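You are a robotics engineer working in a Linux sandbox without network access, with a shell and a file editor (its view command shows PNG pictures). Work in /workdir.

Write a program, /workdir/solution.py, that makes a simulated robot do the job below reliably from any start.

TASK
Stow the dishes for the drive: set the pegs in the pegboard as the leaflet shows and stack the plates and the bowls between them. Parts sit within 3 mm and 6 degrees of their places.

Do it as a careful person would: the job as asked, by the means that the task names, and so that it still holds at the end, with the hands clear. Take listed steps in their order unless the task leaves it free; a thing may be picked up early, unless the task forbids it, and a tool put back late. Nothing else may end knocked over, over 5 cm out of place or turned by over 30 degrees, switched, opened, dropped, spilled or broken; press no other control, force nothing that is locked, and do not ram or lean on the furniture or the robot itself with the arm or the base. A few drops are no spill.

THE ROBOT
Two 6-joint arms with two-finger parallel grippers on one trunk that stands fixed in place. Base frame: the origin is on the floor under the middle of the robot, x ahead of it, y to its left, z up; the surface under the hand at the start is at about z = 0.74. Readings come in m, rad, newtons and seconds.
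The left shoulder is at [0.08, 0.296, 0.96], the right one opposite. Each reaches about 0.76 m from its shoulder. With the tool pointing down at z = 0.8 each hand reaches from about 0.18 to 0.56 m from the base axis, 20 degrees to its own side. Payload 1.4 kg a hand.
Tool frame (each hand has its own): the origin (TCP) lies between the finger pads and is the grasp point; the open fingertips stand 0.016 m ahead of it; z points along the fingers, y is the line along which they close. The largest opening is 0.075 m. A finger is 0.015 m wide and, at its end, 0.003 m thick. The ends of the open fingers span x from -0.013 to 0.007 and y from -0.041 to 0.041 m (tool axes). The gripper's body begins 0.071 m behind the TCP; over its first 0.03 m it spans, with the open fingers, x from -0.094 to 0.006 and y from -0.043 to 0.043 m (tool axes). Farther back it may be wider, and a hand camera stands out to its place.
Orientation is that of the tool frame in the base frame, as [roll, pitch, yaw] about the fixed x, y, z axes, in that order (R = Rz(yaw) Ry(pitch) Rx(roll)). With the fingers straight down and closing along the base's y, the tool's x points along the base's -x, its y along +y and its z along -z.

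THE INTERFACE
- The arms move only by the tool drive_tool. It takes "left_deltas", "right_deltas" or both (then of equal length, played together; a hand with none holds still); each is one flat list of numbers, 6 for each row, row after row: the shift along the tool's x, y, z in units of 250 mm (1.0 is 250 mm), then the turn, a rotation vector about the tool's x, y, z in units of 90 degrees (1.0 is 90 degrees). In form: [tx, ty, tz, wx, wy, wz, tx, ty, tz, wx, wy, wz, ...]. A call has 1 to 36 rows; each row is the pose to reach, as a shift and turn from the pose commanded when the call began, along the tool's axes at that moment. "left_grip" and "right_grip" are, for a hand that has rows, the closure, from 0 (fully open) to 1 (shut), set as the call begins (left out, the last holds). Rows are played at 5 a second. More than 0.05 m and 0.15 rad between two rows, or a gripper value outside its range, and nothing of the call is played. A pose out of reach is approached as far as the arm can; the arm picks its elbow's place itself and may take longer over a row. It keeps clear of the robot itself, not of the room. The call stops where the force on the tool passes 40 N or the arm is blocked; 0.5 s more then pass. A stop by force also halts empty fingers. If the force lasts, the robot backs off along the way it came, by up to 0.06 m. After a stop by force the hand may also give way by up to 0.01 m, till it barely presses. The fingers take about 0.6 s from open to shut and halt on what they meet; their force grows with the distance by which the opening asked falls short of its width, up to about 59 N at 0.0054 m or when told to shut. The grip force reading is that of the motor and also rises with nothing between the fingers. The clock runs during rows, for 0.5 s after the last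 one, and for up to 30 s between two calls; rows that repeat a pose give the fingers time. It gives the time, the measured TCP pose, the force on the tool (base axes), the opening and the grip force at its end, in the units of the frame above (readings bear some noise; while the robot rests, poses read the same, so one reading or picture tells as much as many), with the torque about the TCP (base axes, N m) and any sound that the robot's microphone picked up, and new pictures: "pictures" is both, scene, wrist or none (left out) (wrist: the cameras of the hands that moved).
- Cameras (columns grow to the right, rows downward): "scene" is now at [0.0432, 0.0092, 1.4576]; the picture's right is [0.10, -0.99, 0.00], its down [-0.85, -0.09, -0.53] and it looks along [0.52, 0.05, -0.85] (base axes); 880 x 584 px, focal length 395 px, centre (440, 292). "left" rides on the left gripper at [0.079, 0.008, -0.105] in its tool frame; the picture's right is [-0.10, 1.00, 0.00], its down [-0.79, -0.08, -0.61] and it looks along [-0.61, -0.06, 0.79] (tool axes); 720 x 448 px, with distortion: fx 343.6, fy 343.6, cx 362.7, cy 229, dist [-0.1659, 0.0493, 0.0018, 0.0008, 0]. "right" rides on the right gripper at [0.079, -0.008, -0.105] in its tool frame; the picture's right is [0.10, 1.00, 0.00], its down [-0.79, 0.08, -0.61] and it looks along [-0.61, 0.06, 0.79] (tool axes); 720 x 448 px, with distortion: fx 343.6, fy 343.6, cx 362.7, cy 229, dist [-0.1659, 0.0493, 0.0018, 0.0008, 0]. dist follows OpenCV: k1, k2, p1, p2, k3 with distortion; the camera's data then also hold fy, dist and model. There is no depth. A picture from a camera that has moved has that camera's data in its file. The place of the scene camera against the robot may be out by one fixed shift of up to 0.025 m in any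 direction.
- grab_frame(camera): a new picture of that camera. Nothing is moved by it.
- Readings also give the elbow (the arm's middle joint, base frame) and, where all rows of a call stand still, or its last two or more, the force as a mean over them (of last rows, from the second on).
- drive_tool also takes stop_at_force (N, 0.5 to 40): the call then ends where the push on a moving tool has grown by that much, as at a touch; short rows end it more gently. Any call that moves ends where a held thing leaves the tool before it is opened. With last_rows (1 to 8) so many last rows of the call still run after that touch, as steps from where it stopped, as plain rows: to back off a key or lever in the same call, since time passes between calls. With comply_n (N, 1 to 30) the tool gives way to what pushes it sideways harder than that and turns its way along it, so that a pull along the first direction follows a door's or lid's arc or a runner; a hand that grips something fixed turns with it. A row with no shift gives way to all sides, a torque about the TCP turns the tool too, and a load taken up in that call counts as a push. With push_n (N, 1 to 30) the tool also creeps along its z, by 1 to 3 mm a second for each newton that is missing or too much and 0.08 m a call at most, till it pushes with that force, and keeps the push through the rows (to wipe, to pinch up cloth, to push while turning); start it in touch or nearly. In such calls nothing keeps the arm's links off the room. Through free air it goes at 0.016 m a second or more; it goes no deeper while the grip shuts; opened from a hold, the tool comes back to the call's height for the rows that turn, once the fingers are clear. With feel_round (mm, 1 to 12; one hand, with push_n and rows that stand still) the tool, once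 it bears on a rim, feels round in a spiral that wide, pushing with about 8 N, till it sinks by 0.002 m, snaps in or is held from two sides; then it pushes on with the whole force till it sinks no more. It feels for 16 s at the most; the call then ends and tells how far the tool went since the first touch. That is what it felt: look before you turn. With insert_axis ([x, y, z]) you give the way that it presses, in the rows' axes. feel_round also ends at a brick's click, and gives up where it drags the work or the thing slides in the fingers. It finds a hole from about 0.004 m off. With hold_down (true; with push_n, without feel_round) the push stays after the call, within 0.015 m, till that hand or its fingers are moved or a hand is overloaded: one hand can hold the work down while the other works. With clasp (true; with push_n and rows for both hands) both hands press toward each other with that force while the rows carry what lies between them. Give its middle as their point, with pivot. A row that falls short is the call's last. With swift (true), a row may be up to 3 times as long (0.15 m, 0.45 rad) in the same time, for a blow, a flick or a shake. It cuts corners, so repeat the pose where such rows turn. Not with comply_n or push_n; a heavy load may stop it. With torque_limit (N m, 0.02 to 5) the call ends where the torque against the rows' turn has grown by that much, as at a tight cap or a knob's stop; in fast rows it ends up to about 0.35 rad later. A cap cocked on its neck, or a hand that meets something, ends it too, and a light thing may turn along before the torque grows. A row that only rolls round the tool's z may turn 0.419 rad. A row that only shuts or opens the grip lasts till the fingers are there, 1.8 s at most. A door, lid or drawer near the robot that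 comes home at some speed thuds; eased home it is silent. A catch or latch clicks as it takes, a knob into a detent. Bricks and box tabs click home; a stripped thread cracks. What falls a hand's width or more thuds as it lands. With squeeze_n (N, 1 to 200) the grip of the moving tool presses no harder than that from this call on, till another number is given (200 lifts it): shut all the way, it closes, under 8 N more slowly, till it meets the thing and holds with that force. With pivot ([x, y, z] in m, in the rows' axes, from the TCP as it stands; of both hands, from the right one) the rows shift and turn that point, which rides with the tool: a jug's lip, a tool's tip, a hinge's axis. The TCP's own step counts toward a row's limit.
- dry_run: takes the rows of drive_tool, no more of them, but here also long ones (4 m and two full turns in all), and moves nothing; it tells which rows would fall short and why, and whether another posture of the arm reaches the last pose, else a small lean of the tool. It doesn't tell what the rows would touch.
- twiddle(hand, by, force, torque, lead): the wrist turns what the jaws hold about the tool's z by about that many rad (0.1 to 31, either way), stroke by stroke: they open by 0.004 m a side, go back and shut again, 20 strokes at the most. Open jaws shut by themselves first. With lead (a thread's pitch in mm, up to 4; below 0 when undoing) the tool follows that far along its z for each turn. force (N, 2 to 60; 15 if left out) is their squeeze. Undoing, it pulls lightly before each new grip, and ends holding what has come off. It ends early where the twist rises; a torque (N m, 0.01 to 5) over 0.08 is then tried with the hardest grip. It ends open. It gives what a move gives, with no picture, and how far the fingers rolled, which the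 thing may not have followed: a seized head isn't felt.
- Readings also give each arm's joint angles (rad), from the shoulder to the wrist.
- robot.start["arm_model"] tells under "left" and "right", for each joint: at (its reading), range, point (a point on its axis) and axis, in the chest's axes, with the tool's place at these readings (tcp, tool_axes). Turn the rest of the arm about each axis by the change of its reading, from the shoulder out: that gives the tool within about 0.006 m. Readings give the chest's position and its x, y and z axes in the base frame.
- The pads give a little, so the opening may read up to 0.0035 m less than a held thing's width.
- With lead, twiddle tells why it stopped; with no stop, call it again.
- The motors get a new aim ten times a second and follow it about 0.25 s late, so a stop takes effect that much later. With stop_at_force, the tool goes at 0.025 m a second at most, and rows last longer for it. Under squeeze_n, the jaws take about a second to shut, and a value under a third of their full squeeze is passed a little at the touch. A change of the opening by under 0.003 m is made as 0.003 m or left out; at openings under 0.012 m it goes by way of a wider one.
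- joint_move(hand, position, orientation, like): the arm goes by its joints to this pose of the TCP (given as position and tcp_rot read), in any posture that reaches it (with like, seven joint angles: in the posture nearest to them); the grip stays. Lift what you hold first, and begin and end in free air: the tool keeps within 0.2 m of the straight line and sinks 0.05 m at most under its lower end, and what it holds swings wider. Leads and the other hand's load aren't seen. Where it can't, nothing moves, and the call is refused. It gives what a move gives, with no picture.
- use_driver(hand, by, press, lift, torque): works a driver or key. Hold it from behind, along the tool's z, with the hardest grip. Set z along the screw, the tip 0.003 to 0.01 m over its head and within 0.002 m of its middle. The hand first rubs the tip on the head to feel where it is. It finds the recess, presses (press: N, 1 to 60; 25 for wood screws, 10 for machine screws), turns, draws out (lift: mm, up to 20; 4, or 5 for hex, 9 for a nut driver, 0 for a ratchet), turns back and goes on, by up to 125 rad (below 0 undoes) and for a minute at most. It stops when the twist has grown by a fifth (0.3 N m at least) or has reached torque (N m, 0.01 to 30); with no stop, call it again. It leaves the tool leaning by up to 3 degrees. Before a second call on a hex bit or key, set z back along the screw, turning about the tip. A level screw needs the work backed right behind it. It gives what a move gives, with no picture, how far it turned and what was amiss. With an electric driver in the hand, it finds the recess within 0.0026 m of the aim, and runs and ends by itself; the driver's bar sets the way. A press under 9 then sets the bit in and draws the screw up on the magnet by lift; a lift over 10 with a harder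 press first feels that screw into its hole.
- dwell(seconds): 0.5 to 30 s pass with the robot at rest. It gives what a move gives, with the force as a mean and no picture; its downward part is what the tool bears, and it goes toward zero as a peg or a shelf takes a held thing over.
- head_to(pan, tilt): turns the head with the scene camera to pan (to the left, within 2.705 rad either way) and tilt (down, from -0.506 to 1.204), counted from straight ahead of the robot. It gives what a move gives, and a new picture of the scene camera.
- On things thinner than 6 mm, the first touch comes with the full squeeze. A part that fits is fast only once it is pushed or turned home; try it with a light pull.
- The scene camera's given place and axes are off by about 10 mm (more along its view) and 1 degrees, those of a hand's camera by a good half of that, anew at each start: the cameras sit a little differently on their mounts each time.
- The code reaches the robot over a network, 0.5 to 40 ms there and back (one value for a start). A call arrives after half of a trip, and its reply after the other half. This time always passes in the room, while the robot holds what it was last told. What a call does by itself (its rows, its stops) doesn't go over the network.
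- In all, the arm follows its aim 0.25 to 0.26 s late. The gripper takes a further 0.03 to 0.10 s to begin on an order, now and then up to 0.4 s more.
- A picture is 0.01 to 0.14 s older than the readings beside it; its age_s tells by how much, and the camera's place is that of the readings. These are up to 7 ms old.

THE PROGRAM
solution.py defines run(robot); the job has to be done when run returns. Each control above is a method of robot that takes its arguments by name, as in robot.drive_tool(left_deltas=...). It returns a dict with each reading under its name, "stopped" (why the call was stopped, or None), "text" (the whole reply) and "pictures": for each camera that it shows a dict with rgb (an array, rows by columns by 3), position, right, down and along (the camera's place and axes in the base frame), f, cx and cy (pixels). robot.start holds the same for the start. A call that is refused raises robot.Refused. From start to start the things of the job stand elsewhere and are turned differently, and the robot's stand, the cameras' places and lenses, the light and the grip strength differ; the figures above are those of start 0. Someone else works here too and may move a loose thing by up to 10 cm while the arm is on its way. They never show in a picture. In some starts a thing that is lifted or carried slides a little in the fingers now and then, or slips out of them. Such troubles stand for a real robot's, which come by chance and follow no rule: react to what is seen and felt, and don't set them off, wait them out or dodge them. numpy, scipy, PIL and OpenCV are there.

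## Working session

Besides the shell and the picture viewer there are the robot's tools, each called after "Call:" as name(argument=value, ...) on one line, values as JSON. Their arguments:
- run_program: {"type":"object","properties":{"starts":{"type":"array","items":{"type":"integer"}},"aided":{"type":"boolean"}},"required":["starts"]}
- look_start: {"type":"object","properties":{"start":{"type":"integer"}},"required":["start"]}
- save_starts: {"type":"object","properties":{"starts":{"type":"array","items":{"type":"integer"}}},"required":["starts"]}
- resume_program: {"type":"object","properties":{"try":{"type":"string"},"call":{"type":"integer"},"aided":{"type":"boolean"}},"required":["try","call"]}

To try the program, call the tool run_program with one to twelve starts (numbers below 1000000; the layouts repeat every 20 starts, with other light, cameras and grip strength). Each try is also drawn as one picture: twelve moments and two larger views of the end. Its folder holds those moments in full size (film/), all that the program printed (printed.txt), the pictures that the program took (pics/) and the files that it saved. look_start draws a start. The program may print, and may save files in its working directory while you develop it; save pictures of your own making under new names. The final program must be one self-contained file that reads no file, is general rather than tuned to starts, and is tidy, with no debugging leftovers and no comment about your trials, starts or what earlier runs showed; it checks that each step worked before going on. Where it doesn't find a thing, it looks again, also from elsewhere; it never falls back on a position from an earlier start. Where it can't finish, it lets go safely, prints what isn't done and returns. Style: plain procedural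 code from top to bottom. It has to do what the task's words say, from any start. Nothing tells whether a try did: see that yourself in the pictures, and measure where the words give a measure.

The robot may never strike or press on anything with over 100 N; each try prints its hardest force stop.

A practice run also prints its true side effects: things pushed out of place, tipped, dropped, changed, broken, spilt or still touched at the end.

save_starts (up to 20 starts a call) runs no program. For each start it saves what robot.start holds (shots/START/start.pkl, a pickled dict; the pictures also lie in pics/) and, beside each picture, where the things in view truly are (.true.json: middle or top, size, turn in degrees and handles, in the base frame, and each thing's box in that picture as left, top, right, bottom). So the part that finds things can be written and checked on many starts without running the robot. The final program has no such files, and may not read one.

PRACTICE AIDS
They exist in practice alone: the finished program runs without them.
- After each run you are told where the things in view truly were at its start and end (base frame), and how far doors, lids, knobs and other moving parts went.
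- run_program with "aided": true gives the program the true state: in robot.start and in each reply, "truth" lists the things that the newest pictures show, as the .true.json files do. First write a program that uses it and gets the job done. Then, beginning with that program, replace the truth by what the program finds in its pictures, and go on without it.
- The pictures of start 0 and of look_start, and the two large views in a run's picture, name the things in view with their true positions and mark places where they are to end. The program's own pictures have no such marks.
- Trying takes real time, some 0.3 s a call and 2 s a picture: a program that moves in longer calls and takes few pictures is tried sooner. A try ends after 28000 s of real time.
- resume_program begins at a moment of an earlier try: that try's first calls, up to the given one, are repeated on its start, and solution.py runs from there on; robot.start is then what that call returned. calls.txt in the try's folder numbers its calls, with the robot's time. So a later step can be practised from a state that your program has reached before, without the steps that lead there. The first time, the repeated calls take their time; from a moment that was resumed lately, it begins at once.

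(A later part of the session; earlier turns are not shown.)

```bash
cd /workdir; grep '^#\|END\|!!\|rror' runs/015_start0/printed.txt | cut -c1-600
```

```text
# touch (0.0025, 0) pin [4.0, -0.4, -0.7] axis [-0.8, -1.2]
# 297.4 None ["left joints allow a turn about the tool's z of: [2.094, -2.094]", 'the left tool went since the first touch: [0.0, -0.0014, -0.0003]'] [8.1, -1.9, 8.4] [4.2, -3.5, -2.7]
# felt pin [7.5, -2.0, -0.5] axis [-3.8, -1.0]
# touch (-0.0025, 0) pin [2.7, -1.7, -0.5] axis [-1.2, 1.4]
# 342.1 None ["left joints allow a turn about the tool's z of: [2.094, -2.094]", 'the left tool went since the first touch: [-0.0014, 0.001, -0.0006]'] [-4.5, 0.2, 6.2] [9.8, -1.6, -2.9]
# felt pin [6.9, -3.2, -0.3] axis [-5.9, 3.7]
# touch (0, 0.0025) pin [0.0, 4.2, -0.2] axis [1.3, 0.5]
# 376.6 None ["left joints allow a turn about the tool's z of: [2.094, -1.92]", 'the left tool went since the first touch: [-0.0002, -0.0013, -0.0003]'] [7.8, -1.4, 9.8] [2.5, -3.8, -2.2]
# felt pin [3.8, 2.8, -0.5] axis [-2.3, 0.9]
# touch (0, -0.0025) pin [4.1, -5.0, -0.5] axis [-1.1, 0.6]
# 421.3 None ["left joints allow a turn about the tool's z of: [2.094, -1.92]", 'the left tool went since the first touch: [-0.0017, 0.0007, -0.0005]'] [-0.6, -1.3, 6.2] [5.9, -3.0, -3.8]
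# felt pin [6.9, -5.9, -0.3] axis [-5.0, 2.2]
END t=426 real=386
```

```bash
cd /workdir && ls && wc -l src/*.py && cat mk.sh && ls runs exp
```

```text
a1.py
a10.py
a2.py
a3.py
a4.py
a5.py
a6.py
a7.py
a8.py
a9.py
b1.py
b2.py
b3.py
b4.py
b5.py
b6.py
calls.py
cmp.py
dev.py
emb.py
exp
fitshow.py
kin.py
lay.py
mk.sh
mont.py
old
pics
res.py
res2.py
runs
shots
show.py
solution.py
src
start0
tmp
   49 src/00_head.py
   82 src/05_geometry.py
   92 src/10_kinematics.py
  103 src/15_motion.py
   74 src/20_cameras.py
  113 src/25_board.py
  134 src/30_shapes.py
  134 src/40_plan.py
   28 src/50_travel.py
   48 src/55_survey.py
   73 src/60_calibration.py
  153 src/70_steps.py
   21 src/80_run.py
 1104 total
#!/bin/bash
cd /workdir; cat src/[0-8]*.py exp/trace.py "$@" exp/rec.py > solution.py; python3 -c "import ast;ast.parse(open('solution.py').read())"; python3 -m pyflakes solution.py 2>/dev/null | head
exp:
base.py
e1.py
e2.py
e3.py
e4.py
e5.py
e6.py
e7.py
e8.py
e9.py
rec.py
state.py
trace.py

runs:
002_start1
003_start0
004_start0
005_start0
005_start1
005_start11
005_start13
006_start0
007_start1
008_start0
009_start0
010_start0
011_start0
012_start0
013_start0
014_start0
014_start13
015_start0
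```

```bash
cd /workdir && cat src/00_head.py src/05_geometry.py src/10_kinematics.py src/15_motion.py
```

```text
"""Stow the dishes: set the pegs as the leaflet shows, then stack the plates and bowls between them.

The grid of holes in the pegboard is the yardstick for everything. Each arm calibrates its joints and
its camera against it, and every grasp and placing is guided and checked by the hand's camera.
"""
from itertools import permutations

import cv2
import numpy as np
from scipy.optimize import least_squares

# The kit (m). The board's frame lies in the middle of its top, x away from the red stripe, y to the left.
# A peg's frame lies in its shoulder and a dish's in the middle of its white rim, both with z upward.
TABLE_Z = 0.74
BOARD_Z = 0.754
HOLDER_Z = 0.756
PITCH = 0.04
HOLE_RADIUS = 0.004
ROWS, COLUMNS = 4, 8
PEG_RADIUS = 0.01
PIN_LENGTH = 0.011
PEG_LENGTH = {"short": 0.042, "tall": 0.072}
DISH = {
    "plate": {"radius": 0.0715, "height": 0.0303, "slope": 0.53, "nesting": 0.0105, "count": 2},
    "bowl": {"radius": 0.0501, "height": 0.0478, "slope": 0.43, "nesting": 0.009, "count": 3},
}

# The leaflet: places as (row from the stripe, column from the right end).
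PEG_NODES = {"short": [(3, 7), (3, 4), (0, 7), (0, 4)], "tall": [(3, 2), (2, 0), (1, 3), (0, 1)]}
STACK_NODE = {"plate": (1.5, 5.5), "bowl": (1.5, 1.5)}

# The arms.
JOINTS = [0, 1, 3, 4, 5, 6]
DEAD_BAND = np.array([0.005, 0.025, 0.014, 0.016, 0.012, 0.012])
STIFFNESS = np.array([80.0, 80.0, 80.0, 10.0, 10.0, 10.0])
FULL_OPENING = 0.075
FINGERTIP = np.array([0.0052, 0.002, 0.016])

UP = np.array([0.0, 0.0, 1.0])
OTHER, DARK, WHITE, TABLE, WOOD, BROWN, ORANGE, TEAL = range(8)
COLOUR = {"short": BROWN, "tall": WHITE, "plate": TEAL, "bowl": ORANGE}
NAME = {"short": "short peg", "tall": "tall peg", "plate": "plate", "bowl": "bowl"}
WOOD_RGB = np.array([170.0, 136.0, 89.0])


class Trouble(Exception):
    """A step did not work out."""


# ---------------------------------------------------------------- geometry

def turn(vector):
    return cv2.Rodrigues(np.array(vector, float))[0]


def turn_vector(matrix):
    axis = np.array([matrix[2, 1] - matrix[1, 2], matrix[0, 2] - matrix[2, 0], matrix[1, 0] - matrix[0, 1]]) / 2
    size = np.linalg.norm(axis)
    return axis * np.arctan2(size, (np.trace(matrix) - 1) / 2) / max(size, 1e-12)


def frame(position=(0, 0, 0), rotation=np.eye(3)):
    pose = np.eye(4)
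    pose[:3, :3] = rotation
    pose[:3, 3] = position
    return pose


def nudge(six):
    """The pose made of a shift and a rotation vector."""
    return frame(six[:3], turn(six[3:]))


def invert(pose):
    return frame(-pose[:3, :3].T @ pose[:3, 3], pose[:3, :3].T)


def apply(pose, points):
    return np.asarray(points, float) @ pose[:3, :3].T + pose[:3, 3]


def shifted(pose, shift):
    return frame(pose[:3, 3] + shift, pose[:3, :3])


def unit(vector):
    return vector / np.maximum(np.linalg.norm(vector, axis=-1, keepdims=True), 1e-12)


def tidy_rotation(matrix):
    left, _, right = np.linalg.svd(matrix)
    return left @ right


def heading(pose):
    return np.arctan2(pose[1, 0], pose[0, 0])


def spin(angle):
    return frame(rotation=turn(angle * UP))


def upright(pose, axis=UP):
    """The pose turned the shortest way until its z lies along the axis."""
    hinge = np.cross(pose[:3, 2], axis)
    return frame(pose[:3, 3], turn(unit(hinge) * np.arctan2(np.linalg.norm(hinge), pose[:3, 2] @ axis)) @ pose[:3, :3])


def lean(pose):
    return np.arccos(np.clip(pose[2, 2], -1, 1))


def apart(pose, other):
    return np.linalg.norm(pose[:2, 3] - other[:2, 3])


def circle(radius, height=0.0, count=36):
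    angles = np.arange(count) * 2 * np.pi / count
    return np.c_[radius * np.cos(angles), radius * np.sin(angles), np.full(count, height)]


def hand_pose(position, yaw, tilt, roll=0.0):
    """Fingers down, swung by tilt toward the direction yaw and by roll toward its left."""
    return frame(position, turn(yaw * UP) @ turn([roll, 0, 0]) @ turn([0, -tilt, 0]) @ np.diag([-1.0, 1.0, -1.0]))


def between(start, end, share):
    rotation = start[:3, :3] @ turn(share * turn_vector(start[:3, :3].T @ end[:3, :3]))
    return frame(start[:3, 3] + share * (end[:3, 3] - start[:3, 3]), rotation)


# ---------------------------------------------------------------- kinematics

def make_arm(robot, name):
    model = robot.start["arm_model"][name]
    chest = np.array(robot.start["chest position"])
    arm = {
        "robot": robot, "name": name, "side": 1 if name == "left" else -1,
        "zero": np.array(model["at"])[JOINTS], "range": np.array(model["range"])[JOINTS],
        "points": np.array(model["point"])[JOINTS] + chest, "axes": unit(np.array(model["axis"])[JOINTS]),
        "tool": frame(model["tcp"] + chest, tidy_rotation(np.array(model["tool_axes"]).T)),
        "lag": np.zeros(6), "band": DEAD_BAND.copy(), "errors": np.zeros(18), "sightings": [], "tips": None,
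        "gains": np.ones(3), "held": None, "parked": False, "calibrated": False,
    }
    arm["range"] += [0.04, -0.04]
    arm["range"][2, 0] = 0.45
    read_arm(arm, robot.start)
    arm["mount"] = invert(forward(arm, arm["q"])[0]) @ camera_pose(robot.start["pictures"][name])
    return arm


def forward(arm, q):
    """Tool pose and Jacobian at the joint angles q."""
    chain, points, axes = np.eye(4), [], []
    for point, axis, angle in zip(arm["points"], arm["axes"], q - arm["zero"]):
        points.append(apply(chain, point))
        axes.append(chain[:3, :3] @ axis)
        rotation = turn(axis * angle)
        chain = chain @ frame(point - rotation @ point, rotation)
    pose, axes = chain @ arm["tool"], np.array(axes)
    return pose, np.vstack([np.cross(axes, pose[:3, 3] - np.array(points)).T, axes.T])


def true_forward(arm, q, errors=None):
    """As forward, with the calibrated errors: joint offsets, sag under gravity and the place of the stand."""
    errors = arm["errors"] if errors is None else errors
    pose, jacobian = forward(arm, q)
    weight = pose[:3, :3] @ [-0.04, 0.0, -0.12]
    load = -jacobian[2] - np.cross(jacobian[3:].T, weight)[:, 2]
    sag = np.array([0.0, errors[12], 0.02 + errors[13], 0.1 + errors[14], 0.1 + errors[14], 0.0])
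    pose, jacobian = forward(arm, q + errors[:6] + sag * load)
    return shifted(pose, errors[15:18]), jacobian


def pose_error(goal, pose):
    return np.r_[goal[:3, 3] - pose[:3, 3], turn_vector(goal[:3, :3] @ pose[:3, :3].T)]


def inverse(arm, goal, q, model=true_forward):
    """Joint angles for a pose, starting from q, and how far they miss it."""
    scale = np.array([1, 1, 1, 0.2, 0.2, 0.2])
    for _ in range(25):
        pose, jacobian = model(arm, q)
        miss, jacobian = scale * pose_error(goal, pose), scale[:, None] * jacobian
        if np.linalg.norm(miss) < 5e-5:
            break
        step = np.linalg.solve(jacobian.T @ jacobian + 2e-5 * np.eye(6), jacobian.T @ miss)
        q = np.clip(q + step / max(1.0, np.abs(step).max() / 0.5), *arm["range"].T)
    return q, np.linalg.norm(miss)


def read_arm(arm, reply):
    name = arm["name"]
    roll, pitch, yaw = reply[name + "_tcp_rot"]
    pose = frame(reply[name + "_position"], turn(yaw * UP) @ turn([0, pitch, 0]) @ turn([roll, 0, 0]))
    q = np.array(reply[name + "_joint angles"])[JOINTS]
    reached, jacobian = forward(arm, q)
    scale = np.array([5, 5, 5, 1, 1, 1.0])
    jacobian = scale[:, None] * jacobian
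    arm["q"] = q + np.linalg.solve(jacobian.T @ jacobian + np.eye(6), jacobian.T @ (scale * pose_error(pose, reached)))
    arm["opening"] = reply[name + "_gripper_width"]


def tool_pose(arm):
    return true_forward(arm, arm["q"])[0]


def arm_base(arm):
    """The point on the arm's upright first axis at the shoulder's height."""
    return np.r_[arm["points"][0, :2], arm["points"][1, 2]] + arm["errors"][15:18]


def azimuth(arm, pose):
    x, y = pose[:2, 3] - arm_base(arm)[:2]
    return np.arctan2(y, x)


def point_jacobian(arm, point):
    """Where a point of the tool is, and how it moves with each joint."""
    pose, jacobian = true_forward(arm, arm["q"])
    return apply(pose, point), jacobian[:3] + np.cross(jacobian[3:].T, pose[:3, :3] @ point).T


# ---------------------------------------------------------------- motion

def play(arm, aims, rest=2, opening=None):
    """Send aims for the joints as rows. arm["lag"] keeps how far the joints trail their aims."""
    name, origin = arm["name"], invert(forward(arm, arm["q"] + arm["lag"])[0])
    rows = [np.eye(4)]
    for aim in aims:
        last, pose = rows[-1], origin @ forward(arm, aim)[0]
        gap = pose_error(pose, last)
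        count = int(max(np.linalg.norm(gap[:3]) / 0.048, np.linalg.norm(gap[3:]) / 0.145)) + 1
        rows += [between(last, pose, (k + 1) / count) for k in range(count)]
    rows += [rows[-1]] * rest
    grip = {} if opening is None else {name + "_grip": float(1 - opening / FULL_OPENING)}
    arm["parked"] = False
    for first in range(1, len(rows), 36):
        part = [invert(rows[first - 1]) @ row for row in rows[first:first + 36]]
        deltas = [np.r_[row[:3, 3] / 0.25, turn_vector(row[:3, :3]) / (np.pi / 2)] for row in part]
        reply = arm["robot"].drive_tool(**{name + "_deltas": np.ravel(deltas).tolist()}, **grip)
        read_arm(arm, reply)
        if reply["stopped"] or "out of reach" in reply["text"]:
            arm["lag"] = np.zeros(6)
            raise Trouble(f"the {name} arm was held up ({reply['stopped'] or 'out of reach'})")
    arm["lag"] = aims[-1] - arm["q"]


def drive(arm, path, rest=2, opening=None, free=True):
    """Follow joint angles, with each joint's aim led by the dead band of its friction, which free moves refine."""
    before = arm["lag"]
    aims, last, lag, run_up = [], arm["q"], before, np.zeros(6)
    for q in path:
        step = q - last
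        moves = np.abs(step) > 0.0005
        run_up = np.where(moves & (step * run_up < 0), 0.0, run_up) + step
        lag = np.where(moves, arm["band"] * np.sign(step), lag)
        aims.append(q + lag)
        last = q
    play(arm, aims, rest, opening)
    way = np.sign(run_up)
    short = (last - arm["q"]) * way
    slid = free & (np.abs(run_up) > 0.01) & (np.abs(run_up) - short > 0.003) & (np.abs(short) < 0.025)
    turned = slid & (before * way < -0.9 * arm["band"])
    arm["band"] = np.clip(arm["band"] + turned * 0.15 * short, 0.6 * DEAD_BAND, 1.8 * DEAD_BAND)
    arm["lag"] = np.where(slid, arm["band"] * way, arm["lag"])


def swing(arm, start, end, share):
    """A pose between two others, on an arc round the arm's base."""
    angles = azimuth(arm, start), azimuth(arm, end)
    axis = frame(arm_base(arm))
    ends = [spin(-angle) @ invert(axis) @ pose for angle, pose in zip(angles, (start, end))]
    return axis @ spin(angles[0] + share * (angles[1] - angles[0])) @ between(*ends, share)


def move(arm, *legs, **options):
    """Go through legs of (pose, metres per row)."""
    q, pose, path = arm["q"], tool_pose(arm), []
    for goal, stride in legs:
        gap = pose_error(goal, pose)
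        count = int(max(np.linalg.norm(gap[:3]) / stride, np.linalg.norm(gap[3:]) / (3.5 * stride))) + 1
        for k in range(count):
            q, miss = inverse(arm, swing(arm, pose, goal, (k + 1) / count), q)
            path.append(q)
        if miss > 0.02:
            raise Trouble(f"a pose is out of the {arm['name']} arm's reach")
        pose = goal
    drive(arm, path, **options)


def settle(arm, point, target, within, tries=5, hold_height=False):
    """Creep with the shoulder and the wrist until a point of the tool is at the target.

    With hold_height the shoulder waits, and the turn of it that would take the point there is returned.
    """
    used = [1, 3, 4]
    for attempt in range(tries + 1):
        place, jacobian = point_jacobian(arm, point)
        step = np.zeros(6)
        step[used] = np.linalg.solve(jacobian[:, used], target - place)
        moves = np.abs(step) * np.linalg.norm(jacobian, axis=0) > within * np.array([1, 1.5, 1, 1, 1, 1])
        moves[1] &= not hold_height
        if attempt == tries or not moves.any():
            return step[1]
        way = np.sign(step)
        lag = np.where(moves, way * np.maximum(arm["lag"] * way, 0.85 * arm["band"]), easy_lag(arm))
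        play(arm, [arm["q"] + lag + moves * np.clip(step, -0.08, 0.08)])


def pressing_lag(arm, point, force):
    """How far the aims must lead for a point of the tool to push with a force."""
    torque = point_jacobian(arm, point)[1].T @ force
    return torque / STIFFNESS + arm["band"] * np.sign(torque) * [0, 1, 1, 0, 0, 0]


def easy_lag(arm):
    """A lead at which no joint moves or presses."""
    return np.clip(arm["lag"], -arm["band"] / 2, arm["band"] / 2)


def set_fingers(arm, opening):
    play(arm, [arm["q"] + easy_lag(arm)], rest=1)
    play(arm, [arm["q"] + easy_lag(arm)], rest=3, opening=opening)
```

```bash
cd /workdir && cat src/20_cameras.py src/25_board.py
```

```text
# ---------------------------------------------------------------- cameras

def camera_pose(picture):
    return frame(picture["position"], tidy_rotation(np.c_[picture["right"], picture["down"], picture["along"]]))


def make_view(picture, pose, gains, grip=None):
    lens = np.array([[picture["f"], 0, picture["cx"]], [0, picture.get("fy", picture["f"]), picture["cy"]], [0, 0, 1]])
    rgb = cv2.GaussianBlur((picture["rgb"] * gains).astype(np.float32), (0, 0), 0.6)
    bend = np.array(picture.get("dist", np.zeros(5)), float)
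    return {"rgb": rgb, "classes": classify(rgb), "lens": lens, "bend": bend, "pose": pose, "grip": grip}


def hand_view(arm):
    picture = arm["robot"].grab_frame(camera=arm["name"])["pictures"][arm["name"]]
    tool = tool_pose(arm)
    return make_view(picture, tool @ nudge(arm["errors"][6:12]) @ arm["mount"], arm["gains"], tool if arm["held"] else None)


def project(view, points):
    """Pixels of points; those behind the camera land far outside the picture."""
    local = apply(invert(view["pose"]), points)
    flat = local[..., :2] / np.maximum(local[..., 2:], 1e-3)
    x, y = np.moveaxis(np.clip(flat, -5, 5), -1, 0)
    k1, k2, p1, p2, k3 = view["bend"]
    r2 = x * x + y * y
    gain = 1 + r2 * (k1 + r2 * (k2 + r2 * k3))
    u = x * gain + 2 * p1 * x * y + p2 * (r2 + 2 * x * x)
    v = y * gain + 2 * p2 * x * y + p1 * (r2 + 2 * y * y)
    return np.stack([u, v], -1) * np.diag(view["lens"])[:2] + view["lens"][:2, 2]


def rays(view, pixels):
    pixels = np.asarray(pixels, float).reshape(-1, 1, 2)
    flat = cv2.undistortPointsIter(pixels, view["lens"], view["bend"], None, None, (cv2.TERM_CRITERIA_COUNT, 20, 0))
    return np.c_[flat[:, 0], np.ones(len(flat))] @ view["pose"][:3, :3].T


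def on_plane(view, pixels, plane):
    """Where the pixels' rays meet the x-y plane of a frame, in that frame."""
    eye, directions = apply(invert(plane), view["pose"][:3, 3]), rays(view, pixels) @ plane[:3, :3]
    return eye + directions * eye[2] / np.maximum(-directions[:, 2:], 1e-3)


def in_picture(view, pixels, margin=3):
    height, width = view["rgb"].shape[:2]
    return np.all((pixels >= margin) & (pixels <= [width - 1 - margin, height - 1 - margin]), axis=-1)


def sample(image, pixels):
    """Interpolated values of an image at an array of pixels."""
    grid = np.asarray(pixels, np.float32).reshape(-1, pixels.shape[-2], 2)
    values = cv2.remap(image, grid[..., 0], grid[..., 1], cv2.INTER_LINEAR, borderMode=cv2.BORDER_REPLICATE)
    return values.reshape(pixels.shape[:-1] + image.shape[2:])


def classify(rgb):
    """The colour class of white-balanced pixels."""
    red, green, blue = np.moveaxis(rgb + 1, -1, 0)
    warm, yellow = np.log(red / green), np.log(green / blue)
    lush = yellow - 1.6 * warm
    tests = [(warm < -0.25) & (green > 22), (warm > 0.55) & (red > 85), (warm > 0.22) & (lush < -0.1) & (red < 125),
             (warm > 0.13) & (yellow > 0.28) & (red > 70), (lush > 0.11) & (green > 40), red < 88, warm < 0.2]
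    return np.select(tests, [TEAL, ORANGE, BROWN, WOOD, TABLE, DARK, WHITE], OTHER).astype(np.uint8)


def classes_at(view, points):
    """The colour classes in which points show; OTHER outside the picture."""
    pixels = project(view, points)
    inside = in_picture(view, pixels)
    columns, rows = np.moveaxis(np.round(pixels * inside[..., None]).astype(int), -1, 0)
    return np.where(inside, view["classes"][rows, columns], OTHER)


# ---------------------------------------------------------------- the board

def hole_places(nodes):
    nodes = np.asarray(nodes, float)
    return np.concatenate([(nodes - [(ROWS - 1) / 2, (COLUMNS - 1) / 2]) * PITCH, 0 * nodes[..., :1]], -1)


def nearest_nodes(points):
    exact = points[:, :2] / PITCH + [(ROWS - 1) / 2, (COLUMNS - 1) / 2]
    return np.round(exact), np.linalg.norm(exact - np.round(exact), axis=1) * PITCH


def find_holes(view, board):
    """Pixels of the dark spots in wood that would be as large as a hole if they lay at the board's height."""
    rgb = view["rgb"]
    span = 41 if view["pose"][2, 3] < 1.25 else 11
    ratio = rgb[..., 0] / np.maximum(cv2.morphologyEx(rgb[..., 0], cv2.MORPH_CLOSE, np.ones((span, span))), 1)
    _, labels, boxes, _ = cv2.connectedComponentsWithStats((ratio < (0.55 if span > 11 else 0.7)).astype(np.uint8))
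    wood = (rgb[..., 0] > np.maximum(1.35 * rgb[..., 2], 45)) & (np.abs(rgb[..., 1] / (rgb[..., 0] + 1) - 0.775) < 0.175)
    spots = []
    for label, (x, y, width, height, area) in enumerate(boxes):
        corners = np.array([[x, y], [x + width - 1, y + height - 1]])
        if area < 3 or max(width, height) > span or not in_picture(view, corners, 3).all():
            continue
        window = np.s_[y - 3:y + height + 3, x - 3:x + width + 3]
        spot = (labels[window] == label).astype(np.uint8)
        near = cv2.dilate(spot, np.ones((3, 3))) > 0
        ring = (cv2.dilate(spot, np.ones((7, 7))) > 0) & ~near
        if wood[window][ring].mean() < 0.93:
            continue
        red = rgb[window][..., 0]
        darkness = np.clip((0.85 - red / np.median(red[ring])) / 0.4, 0, 1) * near
        moments = cv2.moments(darkness.astype(np.float32))
        if moments["m00"] > 1.5:
            spots.append([x - 3 + moments["m10"] / moments["m00"], y - 3 + moments["m01"] / moments["m00"], moments["m00"]])
    if not spots:
        return np.zeros((0, 2))
    spots = np.array(spots)
    middle, across, along = (on_plane(view, spots[:, :2] + step, board) for step in ([0, 0], [1, 0], [0, 1]))
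    size = np.sqrt(spots[:, 2] * np.abs(np.cross(across - middle, along - middle)[:, 2]) / np.pi) / HOLE_RADIUS
    return spots[(size > 0.7) & (size < 1.35), :2]


def fit_holes(view, pixels, nodes, prior, spread):
    """The board's pose near a prior that best explains the holes, and each hole's error in pixels."""
    def misses(x):
        return project(view, apply(prior @ nudge(x * spread), hole_places(nodes))) - pixels
    x = least_squares(lambda x: np.r_[misses(x).ravel() / 0.3, x], np.zeros(6), loss="soft_l1", max_nfev=30).x
    return prior @ nudge(x * spread), np.linalg.norm(misses(x), axis=1)


def grow_lattice(view, pixels, seed, board, spread):
    """Match holes to an endless grid, outward from one of them."""
    points = on_plane(view, pixels, board)
    board = board @ frame(points[seed] - hole_places(nearest_nodes(points)[0][seed]))
    pose, distance = board, np.linalg.norm(points - points[seed], axis=1)
    for reach, slack in ((1.6, 0.012), (3.0, 0.01), (9.0, 0.008), (9.0, 0.003)):
        nodes, off = nearest_nodes(on_plane(view, pixels, pose))
        used = (distance < reach * PITCH) & (off < slack)
        if used.sum() < 3:
            return pose, nodes[:0], np.inf
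        pose, errors = fit_holes(view, pixels[used], nodes[used], board, spread)
    return pose, nodes[used], np.median(errors)


def find_board(view, board, doubt=0.003, tilt_doubt=0.008):
    """The board's pose as this view shows it and the number of holes that vouch for it, or None."""
    pixels = find_holes(view, board)
    if len(pixels) < 4:
        return None, 0
    points = on_plane(view, pixels, board)
    steps = (points[:, None] - points[None]) @ [1, 1j, 0]
    neighbours = np.abs(np.abs(steps) / PITCH - 1) < 0.2
    if neighbours.sum() >= 12:
        twist = np.angle(np.sum(steps[neighbours] ** 4)) / 4
        board = board @ nudge([0, 0, 0, 0, 0, twist * (abs(twist) > 0.05)])
    spread = np.array([doubt, doubt, 0.4 * tilt_doubt, tilt_doubt, tilt_doubt, 3 * doubt])
    seeds = np.argsort(-neighbours.sum(1), kind="stable")[:6:2]
    pose, nodes, error = max((grow_lattice(view, pixels, seed, board, spread) for seed in seeds), key=lambda fit: len(fit[1]))
    if len(nodes) < 4 or error > 0.6:
        return None, 0
    inside = hole_places(np.mgrid[:ROWS, :COLUMNS].reshape(2, -1).T)
    beside = hole_places([(row, column) for row in range(ROWS) for column in (-1.2, COLUMNS + 0.2)]
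                         + [(row, column) for row in (-1.4, ROWS + 0.2) for column in range(COLUMNS)])
    choices = []
    for shift in np.mgrid[-9:10, -9:10].reshape(2, -1).T:
        count = np.all((nodes >= shift) & (nodes < shift + [ROWS, COLUMNS]), axis=1).sum()
        if count < 0.5 * len(nodes):
            continue
        option = pose @ frame(np.r_[shift * PITCH, 0])
        astray = np.sum(classes_at(view, apply(option, inside)) == TABLE) + np.sum(classes_at(view, apply(option, beside)) == WOOD)
        choices.append((count - astray - 30 * np.linalg.norm(option[:2, 3] - board[:2, 3]), count, option))
    if not choices:
        return None, 0
    _, count, pose = max(choices, key=lambda choice: choice[0])
    return pose, count


def level(pose, height):
    return frame([pose[0, 3], pose[1, 3], height], turn(heading(pose) * UP))


def white_balance(view, board):
    """The gains that give the board's wood its usual colour."""
    pixels = project(view, apply(board, hole_places(np.mgrid[:ROWS - 1, :COLUMNS - 1].reshape(2, -1).T + 0.5)))
    colours = sample(view["rgb"], pixels)[in_picture(view, pixels)]
    return WOOD_RGB / np.median(colours[colours[:, 0] > 0.7 * np.percentile(colours[:, 0], 80)], axis=0)


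def node_pose(board, node):
    return board @ frame(hole_places(node))
```

```bash
cd /workdir && cat src/30_shapes.py src/40_plan.py
```

```text
# ---------------------------------------------------------------- pegs and dishes in pictures

def peg_body(kind):
    length = PEG_LENGTH[kind]
    return np.r_[circle(PEG_RADIUS), circle(PEG_RADIUS, length - 0.007), circle(0.0086, length - 0.0031), circle(0.005, length)]


def across(view, pose, points, reach):
    """Pixels of a closed line on a body, its outward normals, and the picture's colours along them."""
    pixels = project(view, apply(pose, points))
    normals = unit((np.roll(pixels, -1, 0) - np.roll(pixels, 1, 0)) @ [[0, -1], [1, 0]])
    normals *= np.sign(np.sum(normals * (pixels - pixels.mean(0))))
    steps = np.arange(-2 * reach, 2 * reach + 1) / 2
    return pixels, normals, steps, sample(view["rgb"], pixels[:, None] + steps[:, None] * normals[:, None])


def best_steps(score, steps):
    """Where each row of scores peaks, finer than a step, and how high."""
    rows, best = np.arange(len(score)), np.clip(score.argmax(1), 1, len(steps) - 2)
    before, peak, after = (score[rows, best + k] for k in (-1, 0, 1))
    return steps[best] + np.clip(0.25 * (after - before) / np.maximum(2 * peak - before - after, 1e-6), -0.5, 0.5), peak


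def trace_peg(view, pose, kind, reach):
    """Points on a peg's outline, the normals there, the edges that the picture shows for them and their weights."""
    body = peg_body(kind)
    local = apply(invert(view["pose"]) @ pose, body)
    flat = (local[:, :2] / local[:, 2:]).astype(np.float32)
    hull = cv2.convexHull(flat, returnPoints=False)[:, 0]
    hull = np.r_[hull, hull[0]]
    run = np.r_[0, np.cumsum(np.linalg.norm(np.diff(flat[hull], axis=0), axis=1))]
    points = np.transpose([np.interp(np.arange(120) * run[-1] / 120, run, axis) for axis in body[hull].T])
    pixels, normals, steps, colours = across(view, pose, points, reach + 4)
    classes, hidden = classify(colours), np.zeros(len(points), bool)
    own = classes == COLOUR[kind]
    if view["grip"] is not None:
        # The pads cover a held peg's sides, and its top mirrors the dark fingers.
        _, aside, ahead = apply(invert(view["grip"]) @ pose, points).T
        hidden = (ahead < FINGERTIP[2] + 0.006) & (np.abs(aside) > 0.007)
        own |= (classes == DARK) & (points[:, 2:] > PEG_LENGTH[kind] - 0.008)
    own = own.astype(float)
    change = np.linalg.norm(colours[:, 9:-7] - colours[:, 7:-9], axis=2)
    inside, outside = (own[:, :-16] + own[:, 3:-13]) / 2, (own[:, 13:-3] + own[:, 16:]) / 2
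    steps = steps[8:-8]
    gate = cv2.blur(inside * (1 - 0.8 * outside), (7, 1)) * np.exp(-0.5 * (steps / reach) ** 2)
    rows, best = np.arange(len(gate)), (change * gate).argmax(1)
    near = np.abs(steps - steps[best, None]) <= 1.5
    light = colours ** 2
    offsets = best_steps(np.linalg.norm(light[:, 9:-7] - light[:, 7:-9], axis=2) * near, steps)[0]
    weights = np.clip(change[rows, best] / 20, 0, 1) * (gate[rows, best] > 0.3) * in_picture(view, pixels) * ~hidden
    return points, normals, pixels + offsets[:, None] * normals, weights


def trace_rim(view, pose, kind, reach):
    """As trace_peg, for the white line round a dish."""
    points = circle(DISH[kind]["radius"], count=120)
    pixels, normals, steps, colours = across(view, pose, points, reach + 6)
    blue, own = colours.min(2), cv2.dilate((classify(colours) == COLOUR[kind]).astype(np.uint8), np.ones((1, 5)))
    ridge = cv2.blur(blue, (3, 1))[:, 12:-12] - np.maximum(blue[:, 4:-20], blue[:, 20:-4])
    steps = steps[12:-12]
    gate = np.maximum(own[:, 3:-21], 0.7 * own[:, 21:-3]) * np.exp(-0.5 * (steps / reach) ** 2)
    rows, best = np.arange(len(gate)), (ridge * gate).argmax(1)
    crest = np.clip(blue[:, 12:-12] - (blue[rows, best + 12] - 0.6 * ridge[rows, best])[:, None], 1e-6, None)
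    crest *= np.abs(steps - steps[best, None]) <= 3
    offsets = crest @ steps / crest.sum(1)
    weights = np.clip((ridge * (gate > 0))[rows, best] / 30, 0, 1) * in_picture(view, pixels)
    return points, normals, pixels + offsets[:, None] * normals, weights


def fit_body(view, kind, start, prior, spread, reaches=(8, 4, 2, 2)):
    """Refine a body's pose from its edges. Returns the pose and the share of its outline that agrees."""
    trace = trace_peg if kind in PEG_LENGTH else trace_rim
    pose = start
    for reach in reaches:
        points, normals, edges, weights = trace(view, pose, kind, reach)

        def misses(pose):
            return np.sum((project(view, apply(pose, points)) - edges) * normals, axis=1)

        for softness in (1.0, 0.5, 0.25):
            miss, off = misses(pose), pose_error(invert(prior) @ pose, np.eye(4))
            slopes = np.transpose([misses(prior @ nudge(off + 1e-5 * step)) - miss for step in np.eye(6)]) / 1e-5 * spread
            trust = weights / (1 + (miss / (softness * reach)) ** 2) ** 2
            step = np.linalg.solve(slopes.T @ (trust[:, None] * slopes) + np.eye(6), -slopes.T @ (trust * miss) - off / spread)
            pose = prior @ nudge(off + step * spread)
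    return pose, np.mean((np.abs(misses(pose)) < 1) & (weights > 0.25))


def peg_scores(view, kind, feet, axes):
    """How well pegs with these shoulders and axes would fill patches of their colour, and no more."""
    feet, axes = np.broadcast_arrays(feet[:, None], axes[..., None, :])
    sight = unit(feet + 0.02 * axes - view["pose"][:3, 3])
    side = unit(np.cross(axes, sight))
    along = np.cross(sight, side)

    def share(marks):
        run, wide, beyond = np.array(marks).T[..., None]
        points = feet + (0.003 + run * (PEG_LENGTH[kind] - 0.011)) * axes + PEG_RADIUS * (wide * side + beyond * along)
        return np.mean(classes_at(view, points) == COLOUR[kind], axis=1)

    runs = np.linspace(0, 1, 4)
    inside = [(run, wide, 0) for run in runs for wide in (-0.6, 0, 0.6)] + 3 * [(0, 0, -0.45), (1, 0, 0.55)]
    outside = [(run, wide, 0) for run in runs for wide in (-1.45, 1.45)] + 3 * [(0, 0, -1.4), (1, 0, 1.45)]
    return share(inside) - share(outside)


def dish_scores(view, kind, centres):
    """How well level dishes with their rims round these centres would fill patches of their colour, and no more."""
    def share(*radii):
        ring = np.concatenate([circle(radius * DISH[kind]["radius"], count=16) for radius in radii])
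        return np.mean(classes_at(view, centres[:, None] + ring) == COLOUR[kind], axis=1)
    return share(0.4, 0.7, 0.88) - share(1.12, 1.3)


def find_upright(view, kind, middle, reach):
    """Poses of the upright things of a kind within reach of a point at their own height, the likeliest first."""
    step = 0.002 if kind in PEG_LENGTH else 0.004
    places = middle + np.mgrid[-reach[0]:reach[0]:step, -reach[1]:reach[1]:step, :1].reshape(3, -1).T
    if kind in PEG_LENGTH:
        places = places[classes_at(view, places + PEG_LENGTH[kind] / 2 * UP) == COLOUR[kind]]
        scores, width = peg_scores(view, kind, places, UP), 2 * PEG_RADIUS
    else:
        places = places[np.any(classes_at(view, places[:, None] + circle(0.025, count=4)) == COLOUR[kind], axis=1)]
        scores, width = dish_scores(view, kind, places), 1.5 * DISH[kind]["radius"]
    found, reaches = [], (8, 4, 2, 2) if view["pose"][2, 3] < 1.25 else (3, 2, 1)
    while len(scores) and scores.max() > 0.4 and len(found) < 12:
        distance = np.linalg.norm(places - places[scores.argmax()], axis=1)
        guess = frame(places[(distance < width / 3) & (scores > scores.max() - 0.05)].mean(0))
        pose, agreement = fit_body(view, kind, guess, guess, np.array([0.01, 0.01, 0.002, 0.01, 0.01, 1e-4]), reaches)
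        found.append((scores.max() + agreement, agreement, pose))
        scores[distance < width] = 0
    return [pose for _, agreement, pose in sorted(found, key=lambda find: -find[0]) if agreement > 0.35]


# ---------------------------------------------------------------- planning

def hand_points(opening):
    """The hand as balls (x, y, z, radius) in the tool frame."""
    balls = [(0.087, 0, -0.117, 0.024), (0.05, 0, -0.117, 0.018), (0.01, 0, -0.117, 0.02)]
    balls += [(-0.044, 0, z, 0.04) for z in (-0.11, -0.14, -0.17, -0.2)]
    balls += [(x, y, z, 0.006) for x in np.linspace(-0.09, 0.003, 6) for y in np.linspace(-0.048, 0.048, 6) for z in (-0.072, -0.1)]
    for z in (0.016, 0.008, 0.0, -0.01, -0.02, -0.03, -0.04, -0.055):
        edge = np.interp(-z, [-0.016, 0.04, 0.055], [-0.008, -0.06, -0.094])
        thickness = np.interp(-z, [-0.016, 0.005, 0.015, 0.055], [0.003, 0.006, 0.01, 0.025])
        balls += [(x, side * (opening / 2 + out), z, 0) for side in (-1, 1) for out in (0, thickness)
                  for x in np.linspace(edge, 0.005, int(2 + (0.005 - edge) / 0.014))]
    return np.array(balls)


def thing_points(kind):
    """A peg or a dish as balls in its own frame."""
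    if kind in PEG_LENGTH:
        return np.array([(0, 0, z, PEG_RADIUS) for z in np.linspace(0, PEG_LENGTH[kind] - PEG_RADIUS, 5)])
    dish = DISH[kind]
    foot = dish["radius"] - (dish["height"] - 0.008) * np.tan(dish["slope"])
    points = np.r_[circle(dish["radius"], 0, 24), circle(foot, -dish["height"], 24), circle(foot / 2, -dish["height"], 8)]
    return np.c_[points, np.zeros(len(points))]


def stack_spot(kind, layer):
    return hole_places(STACK_NODE[kind]) + (DISH[kind]["height"] + layer * DISH[kind]["nesting"]) * UP


def stack_pose(kit, kind, layer):
    return kit["board"] @ frame(stack_spot(kind, layer))


def obstacles(kit, without=None, stacks=True):
    """What stands about, as upright cylinders (x, y, radius, top)."""
    things = [(thing["kind"], thing["pose"]) for thing in kit["loose"] if thing is not without]
    things += [(kind, node_pose(kit["board"], node)) for node, kind in kit["pegs"].items()]
    things += [(kind, stack_pose(kit, kind, count - 1)) for kind, count in kit["stacked"].items() if count and stacks]
    cylinders = [(*kit["board"][:2, 3], 0, 0)]
    for kind, pose in things:
        if kind in PEG_LENGTH:
            ends = apply(pose, [[0, 0, 0.005], [0, 0, PEG_LENGTH[kind] - 0.014]])
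            cylinders += [(x, y, PEG_RADIUS, z + PEG_RADIUS) for x, y, z in ends]
        else:
            cylinders.append((*pose[:2, 3], DISH[kind]["radius"], pose[2, 3] + DISH[kind]["radius"] * np.sin(lean(pose))))
    return np.array(cylinders)


def clearance(pose, balls, cylinders):
    points = apply(pose, balls[:, :3])[:, None]
    beside = np.hypot(points[..., 0] - cylinders[:, 0], points[..., 1] - cylinders[:, 1]) - cylinders[:, 2]
    above = points[..., 2] - cylinders[:, 3]
    gaps = np.hypot(np.maximum(beside, 0), np.maximum(above, 0)) + np.minimum(np.maximum(beside, above), 0)
    return (gaps.min(1) - balls[:, 3]).min()


def strain(arm, pose):
    """How awkward a pose of the tool is for the arm; infinite where it cannot take it."""
    wrist = apply(pose, [-0.044, 0, -0.166]) - arm_base(arm)
    axes = turn(-np.arctan2(wrist[1], wrist[0]) * UP) @ pose[:3, :3]
    dip, sway = np.arctan2(-axes[2, 2], axes[0, 2]), np.arcsin(axes[1, 2])
    roll = np.arctan2(axes[1, 0], axes[1, 1])
    out, rise = np.hypot(*wrist[:2]) - 0.02 - 0.074 * np.cos(dip), wrist[2] + 0.074 * np.sin(dip)
    stretch = np.hypot(out, rise)
    camera = np.hypot(*(apply(pose, [0.087, 0, -0.117]) - arm_base(arm))[:2])
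    if stretch > 0.512 or abs(sway) > 1.2 or abs(roll) > 1.9 or camera < 0.15 or out < 0.08:
        return np.inf
    bend = dip + np.arctan2(rise, out) - np.arccos(stretch / 0.516) + 0.24
    if abs(bend) > 1.43:
        return np.inf
    near_limits = np.maximum([(stretch - 0.48) / 0.018, (0.19 - camera) / 0.02, (bend - 1.25) / 0.12, (abs(roll) - 1.6) / 0.2], 0)
    return near_limits @ near_limits + (sway / 0.5) ** 2 + (roll / 1.1) ** 2


def grips(kind):
    """Ways to hold a thing: its pose in the tool frame, the room needed by the hand and its camera's view, and a cost."""
    found, in_sight = [], np.zeros((0, 3))
    if kind in PEG_LENGTH:
        opening, depth = (0.03, 0.017) if kind == "short" else (0.032, 0.023)
        in_sight = np.array([[-0.04, 0, 0.02], [0.04, 0, 0.02]])
        for tilt in np.radians(np.arange(5, 60, 5)):
            hand = hand_pose([0, 0, PEG_LENGTH[kind] - depth], 0, tilt) @ frame([0.001, 0, -0.011])
            found.append({"hold": invert(hand), "cost": ((tilt - 0.35) / 0.3) ** 2})
    else:
        opening, dish = 0.02, DISH[kind]
        for side in (-1, 1):
            for tilt in np.radians([0, 10, 20, 30, 40]):
                wall = hand_pose([0, -side * dish["radius"], 0], 0, 0, side * dish["slope"])
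                hand = wall @ frame([0, 0, 0.013], turn([0, -tilt, 0])) @ frame([0.001, 0, -0.016])
                found.append({"hold": invert(hand), "cost": ((tilt - 0.15) / 0.3) ** 2})
    for grip in found:
        view = np.c_[apply(grip["hold"], in_sight), np.full(len(in_sight), 0.012)]
        grip.update(kind=kind, opening=opening, balls=np.r_[hand_points(opening), view])
    return found


def best_hold(arm, kit, grip, place, cylinders):
    """The cheapest way for a grip to hold a thing at a place: the cost, and the thing's frame turned to suit it."""
    best = np.inf, None
    for yaw in np.arange(0, 2 * np.pi, np.pi / 20):
        pose = place @ spin(yaw) @ invert(grip["hold"])
        cost = strain(arm, pose)
        if cost >= best[0]:
            continue
        points = apply(pose, grip["balls"][:, :3])
        gap = min(clearance(pose, grip["balls"], cylinders), (points[:, 2] - grip["balls"][:, 3]).min() - BOARD_Z + 0.008)
        outside = max(points[:, 0].max() - kit["bounds"][0], points[:, 1].max() - kit["bounds"][1], kit["bounds"][2] - points[:, 1].min(), 0)
        cost += (max(0.007 - gap, 0) / 0.004) ** 2 + (outside / 0.02) ** 2
        if gap > -0.004 and cost < best[0]:
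            best = cost, place @ spin(yaw)
    return best


def plan(kit, arms, kind, places):
    """Share the loose things of a kind among the places, and return the first transfer."""
    things = [thing for thing in kit["loose"] if thing["kind"] == kind]
    ways, at_places = {}, obstacles(kit, stacks=kind in PEG_LENGTH)
    for arm in arms:
        for grip in grips(kind):
            takes = [best_hold(arm, kit, grip, thing["pose"], obstacles(kit, thing)) for thing in things]
            for p, place in enumerate(places):
                put_cost, put = best_hold(arm, kit, grip, place, at_places)
                for t, (take_cost, take) in enumerate(takes):
                    cost = min(grip["cost"] + take_cost + put_cost + 0.5 * arm["parked"], 100)
                    if (t, p) not in ways or cost < ways[t, p]["cost"]:
                        ways[t, p] = {"cost": cost, "arm": arm, "grip": grip, "thing": things[t], "take": take, "put": put, "index": p}
    orders = permutations(range(max(len(things), len(places))))
    shares = [[ways[t, p] for p, t in enumerate(order) if (t, p) in ways] for order in orders]
    share = [way for way in min(shares, key=lambda share: sum(way["cost"] for way in share)) if way["cost"] < 100]
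    if not share:
        raise Trouble(f"no {NAME[kind]} was found within reach")
    return share[0]
```

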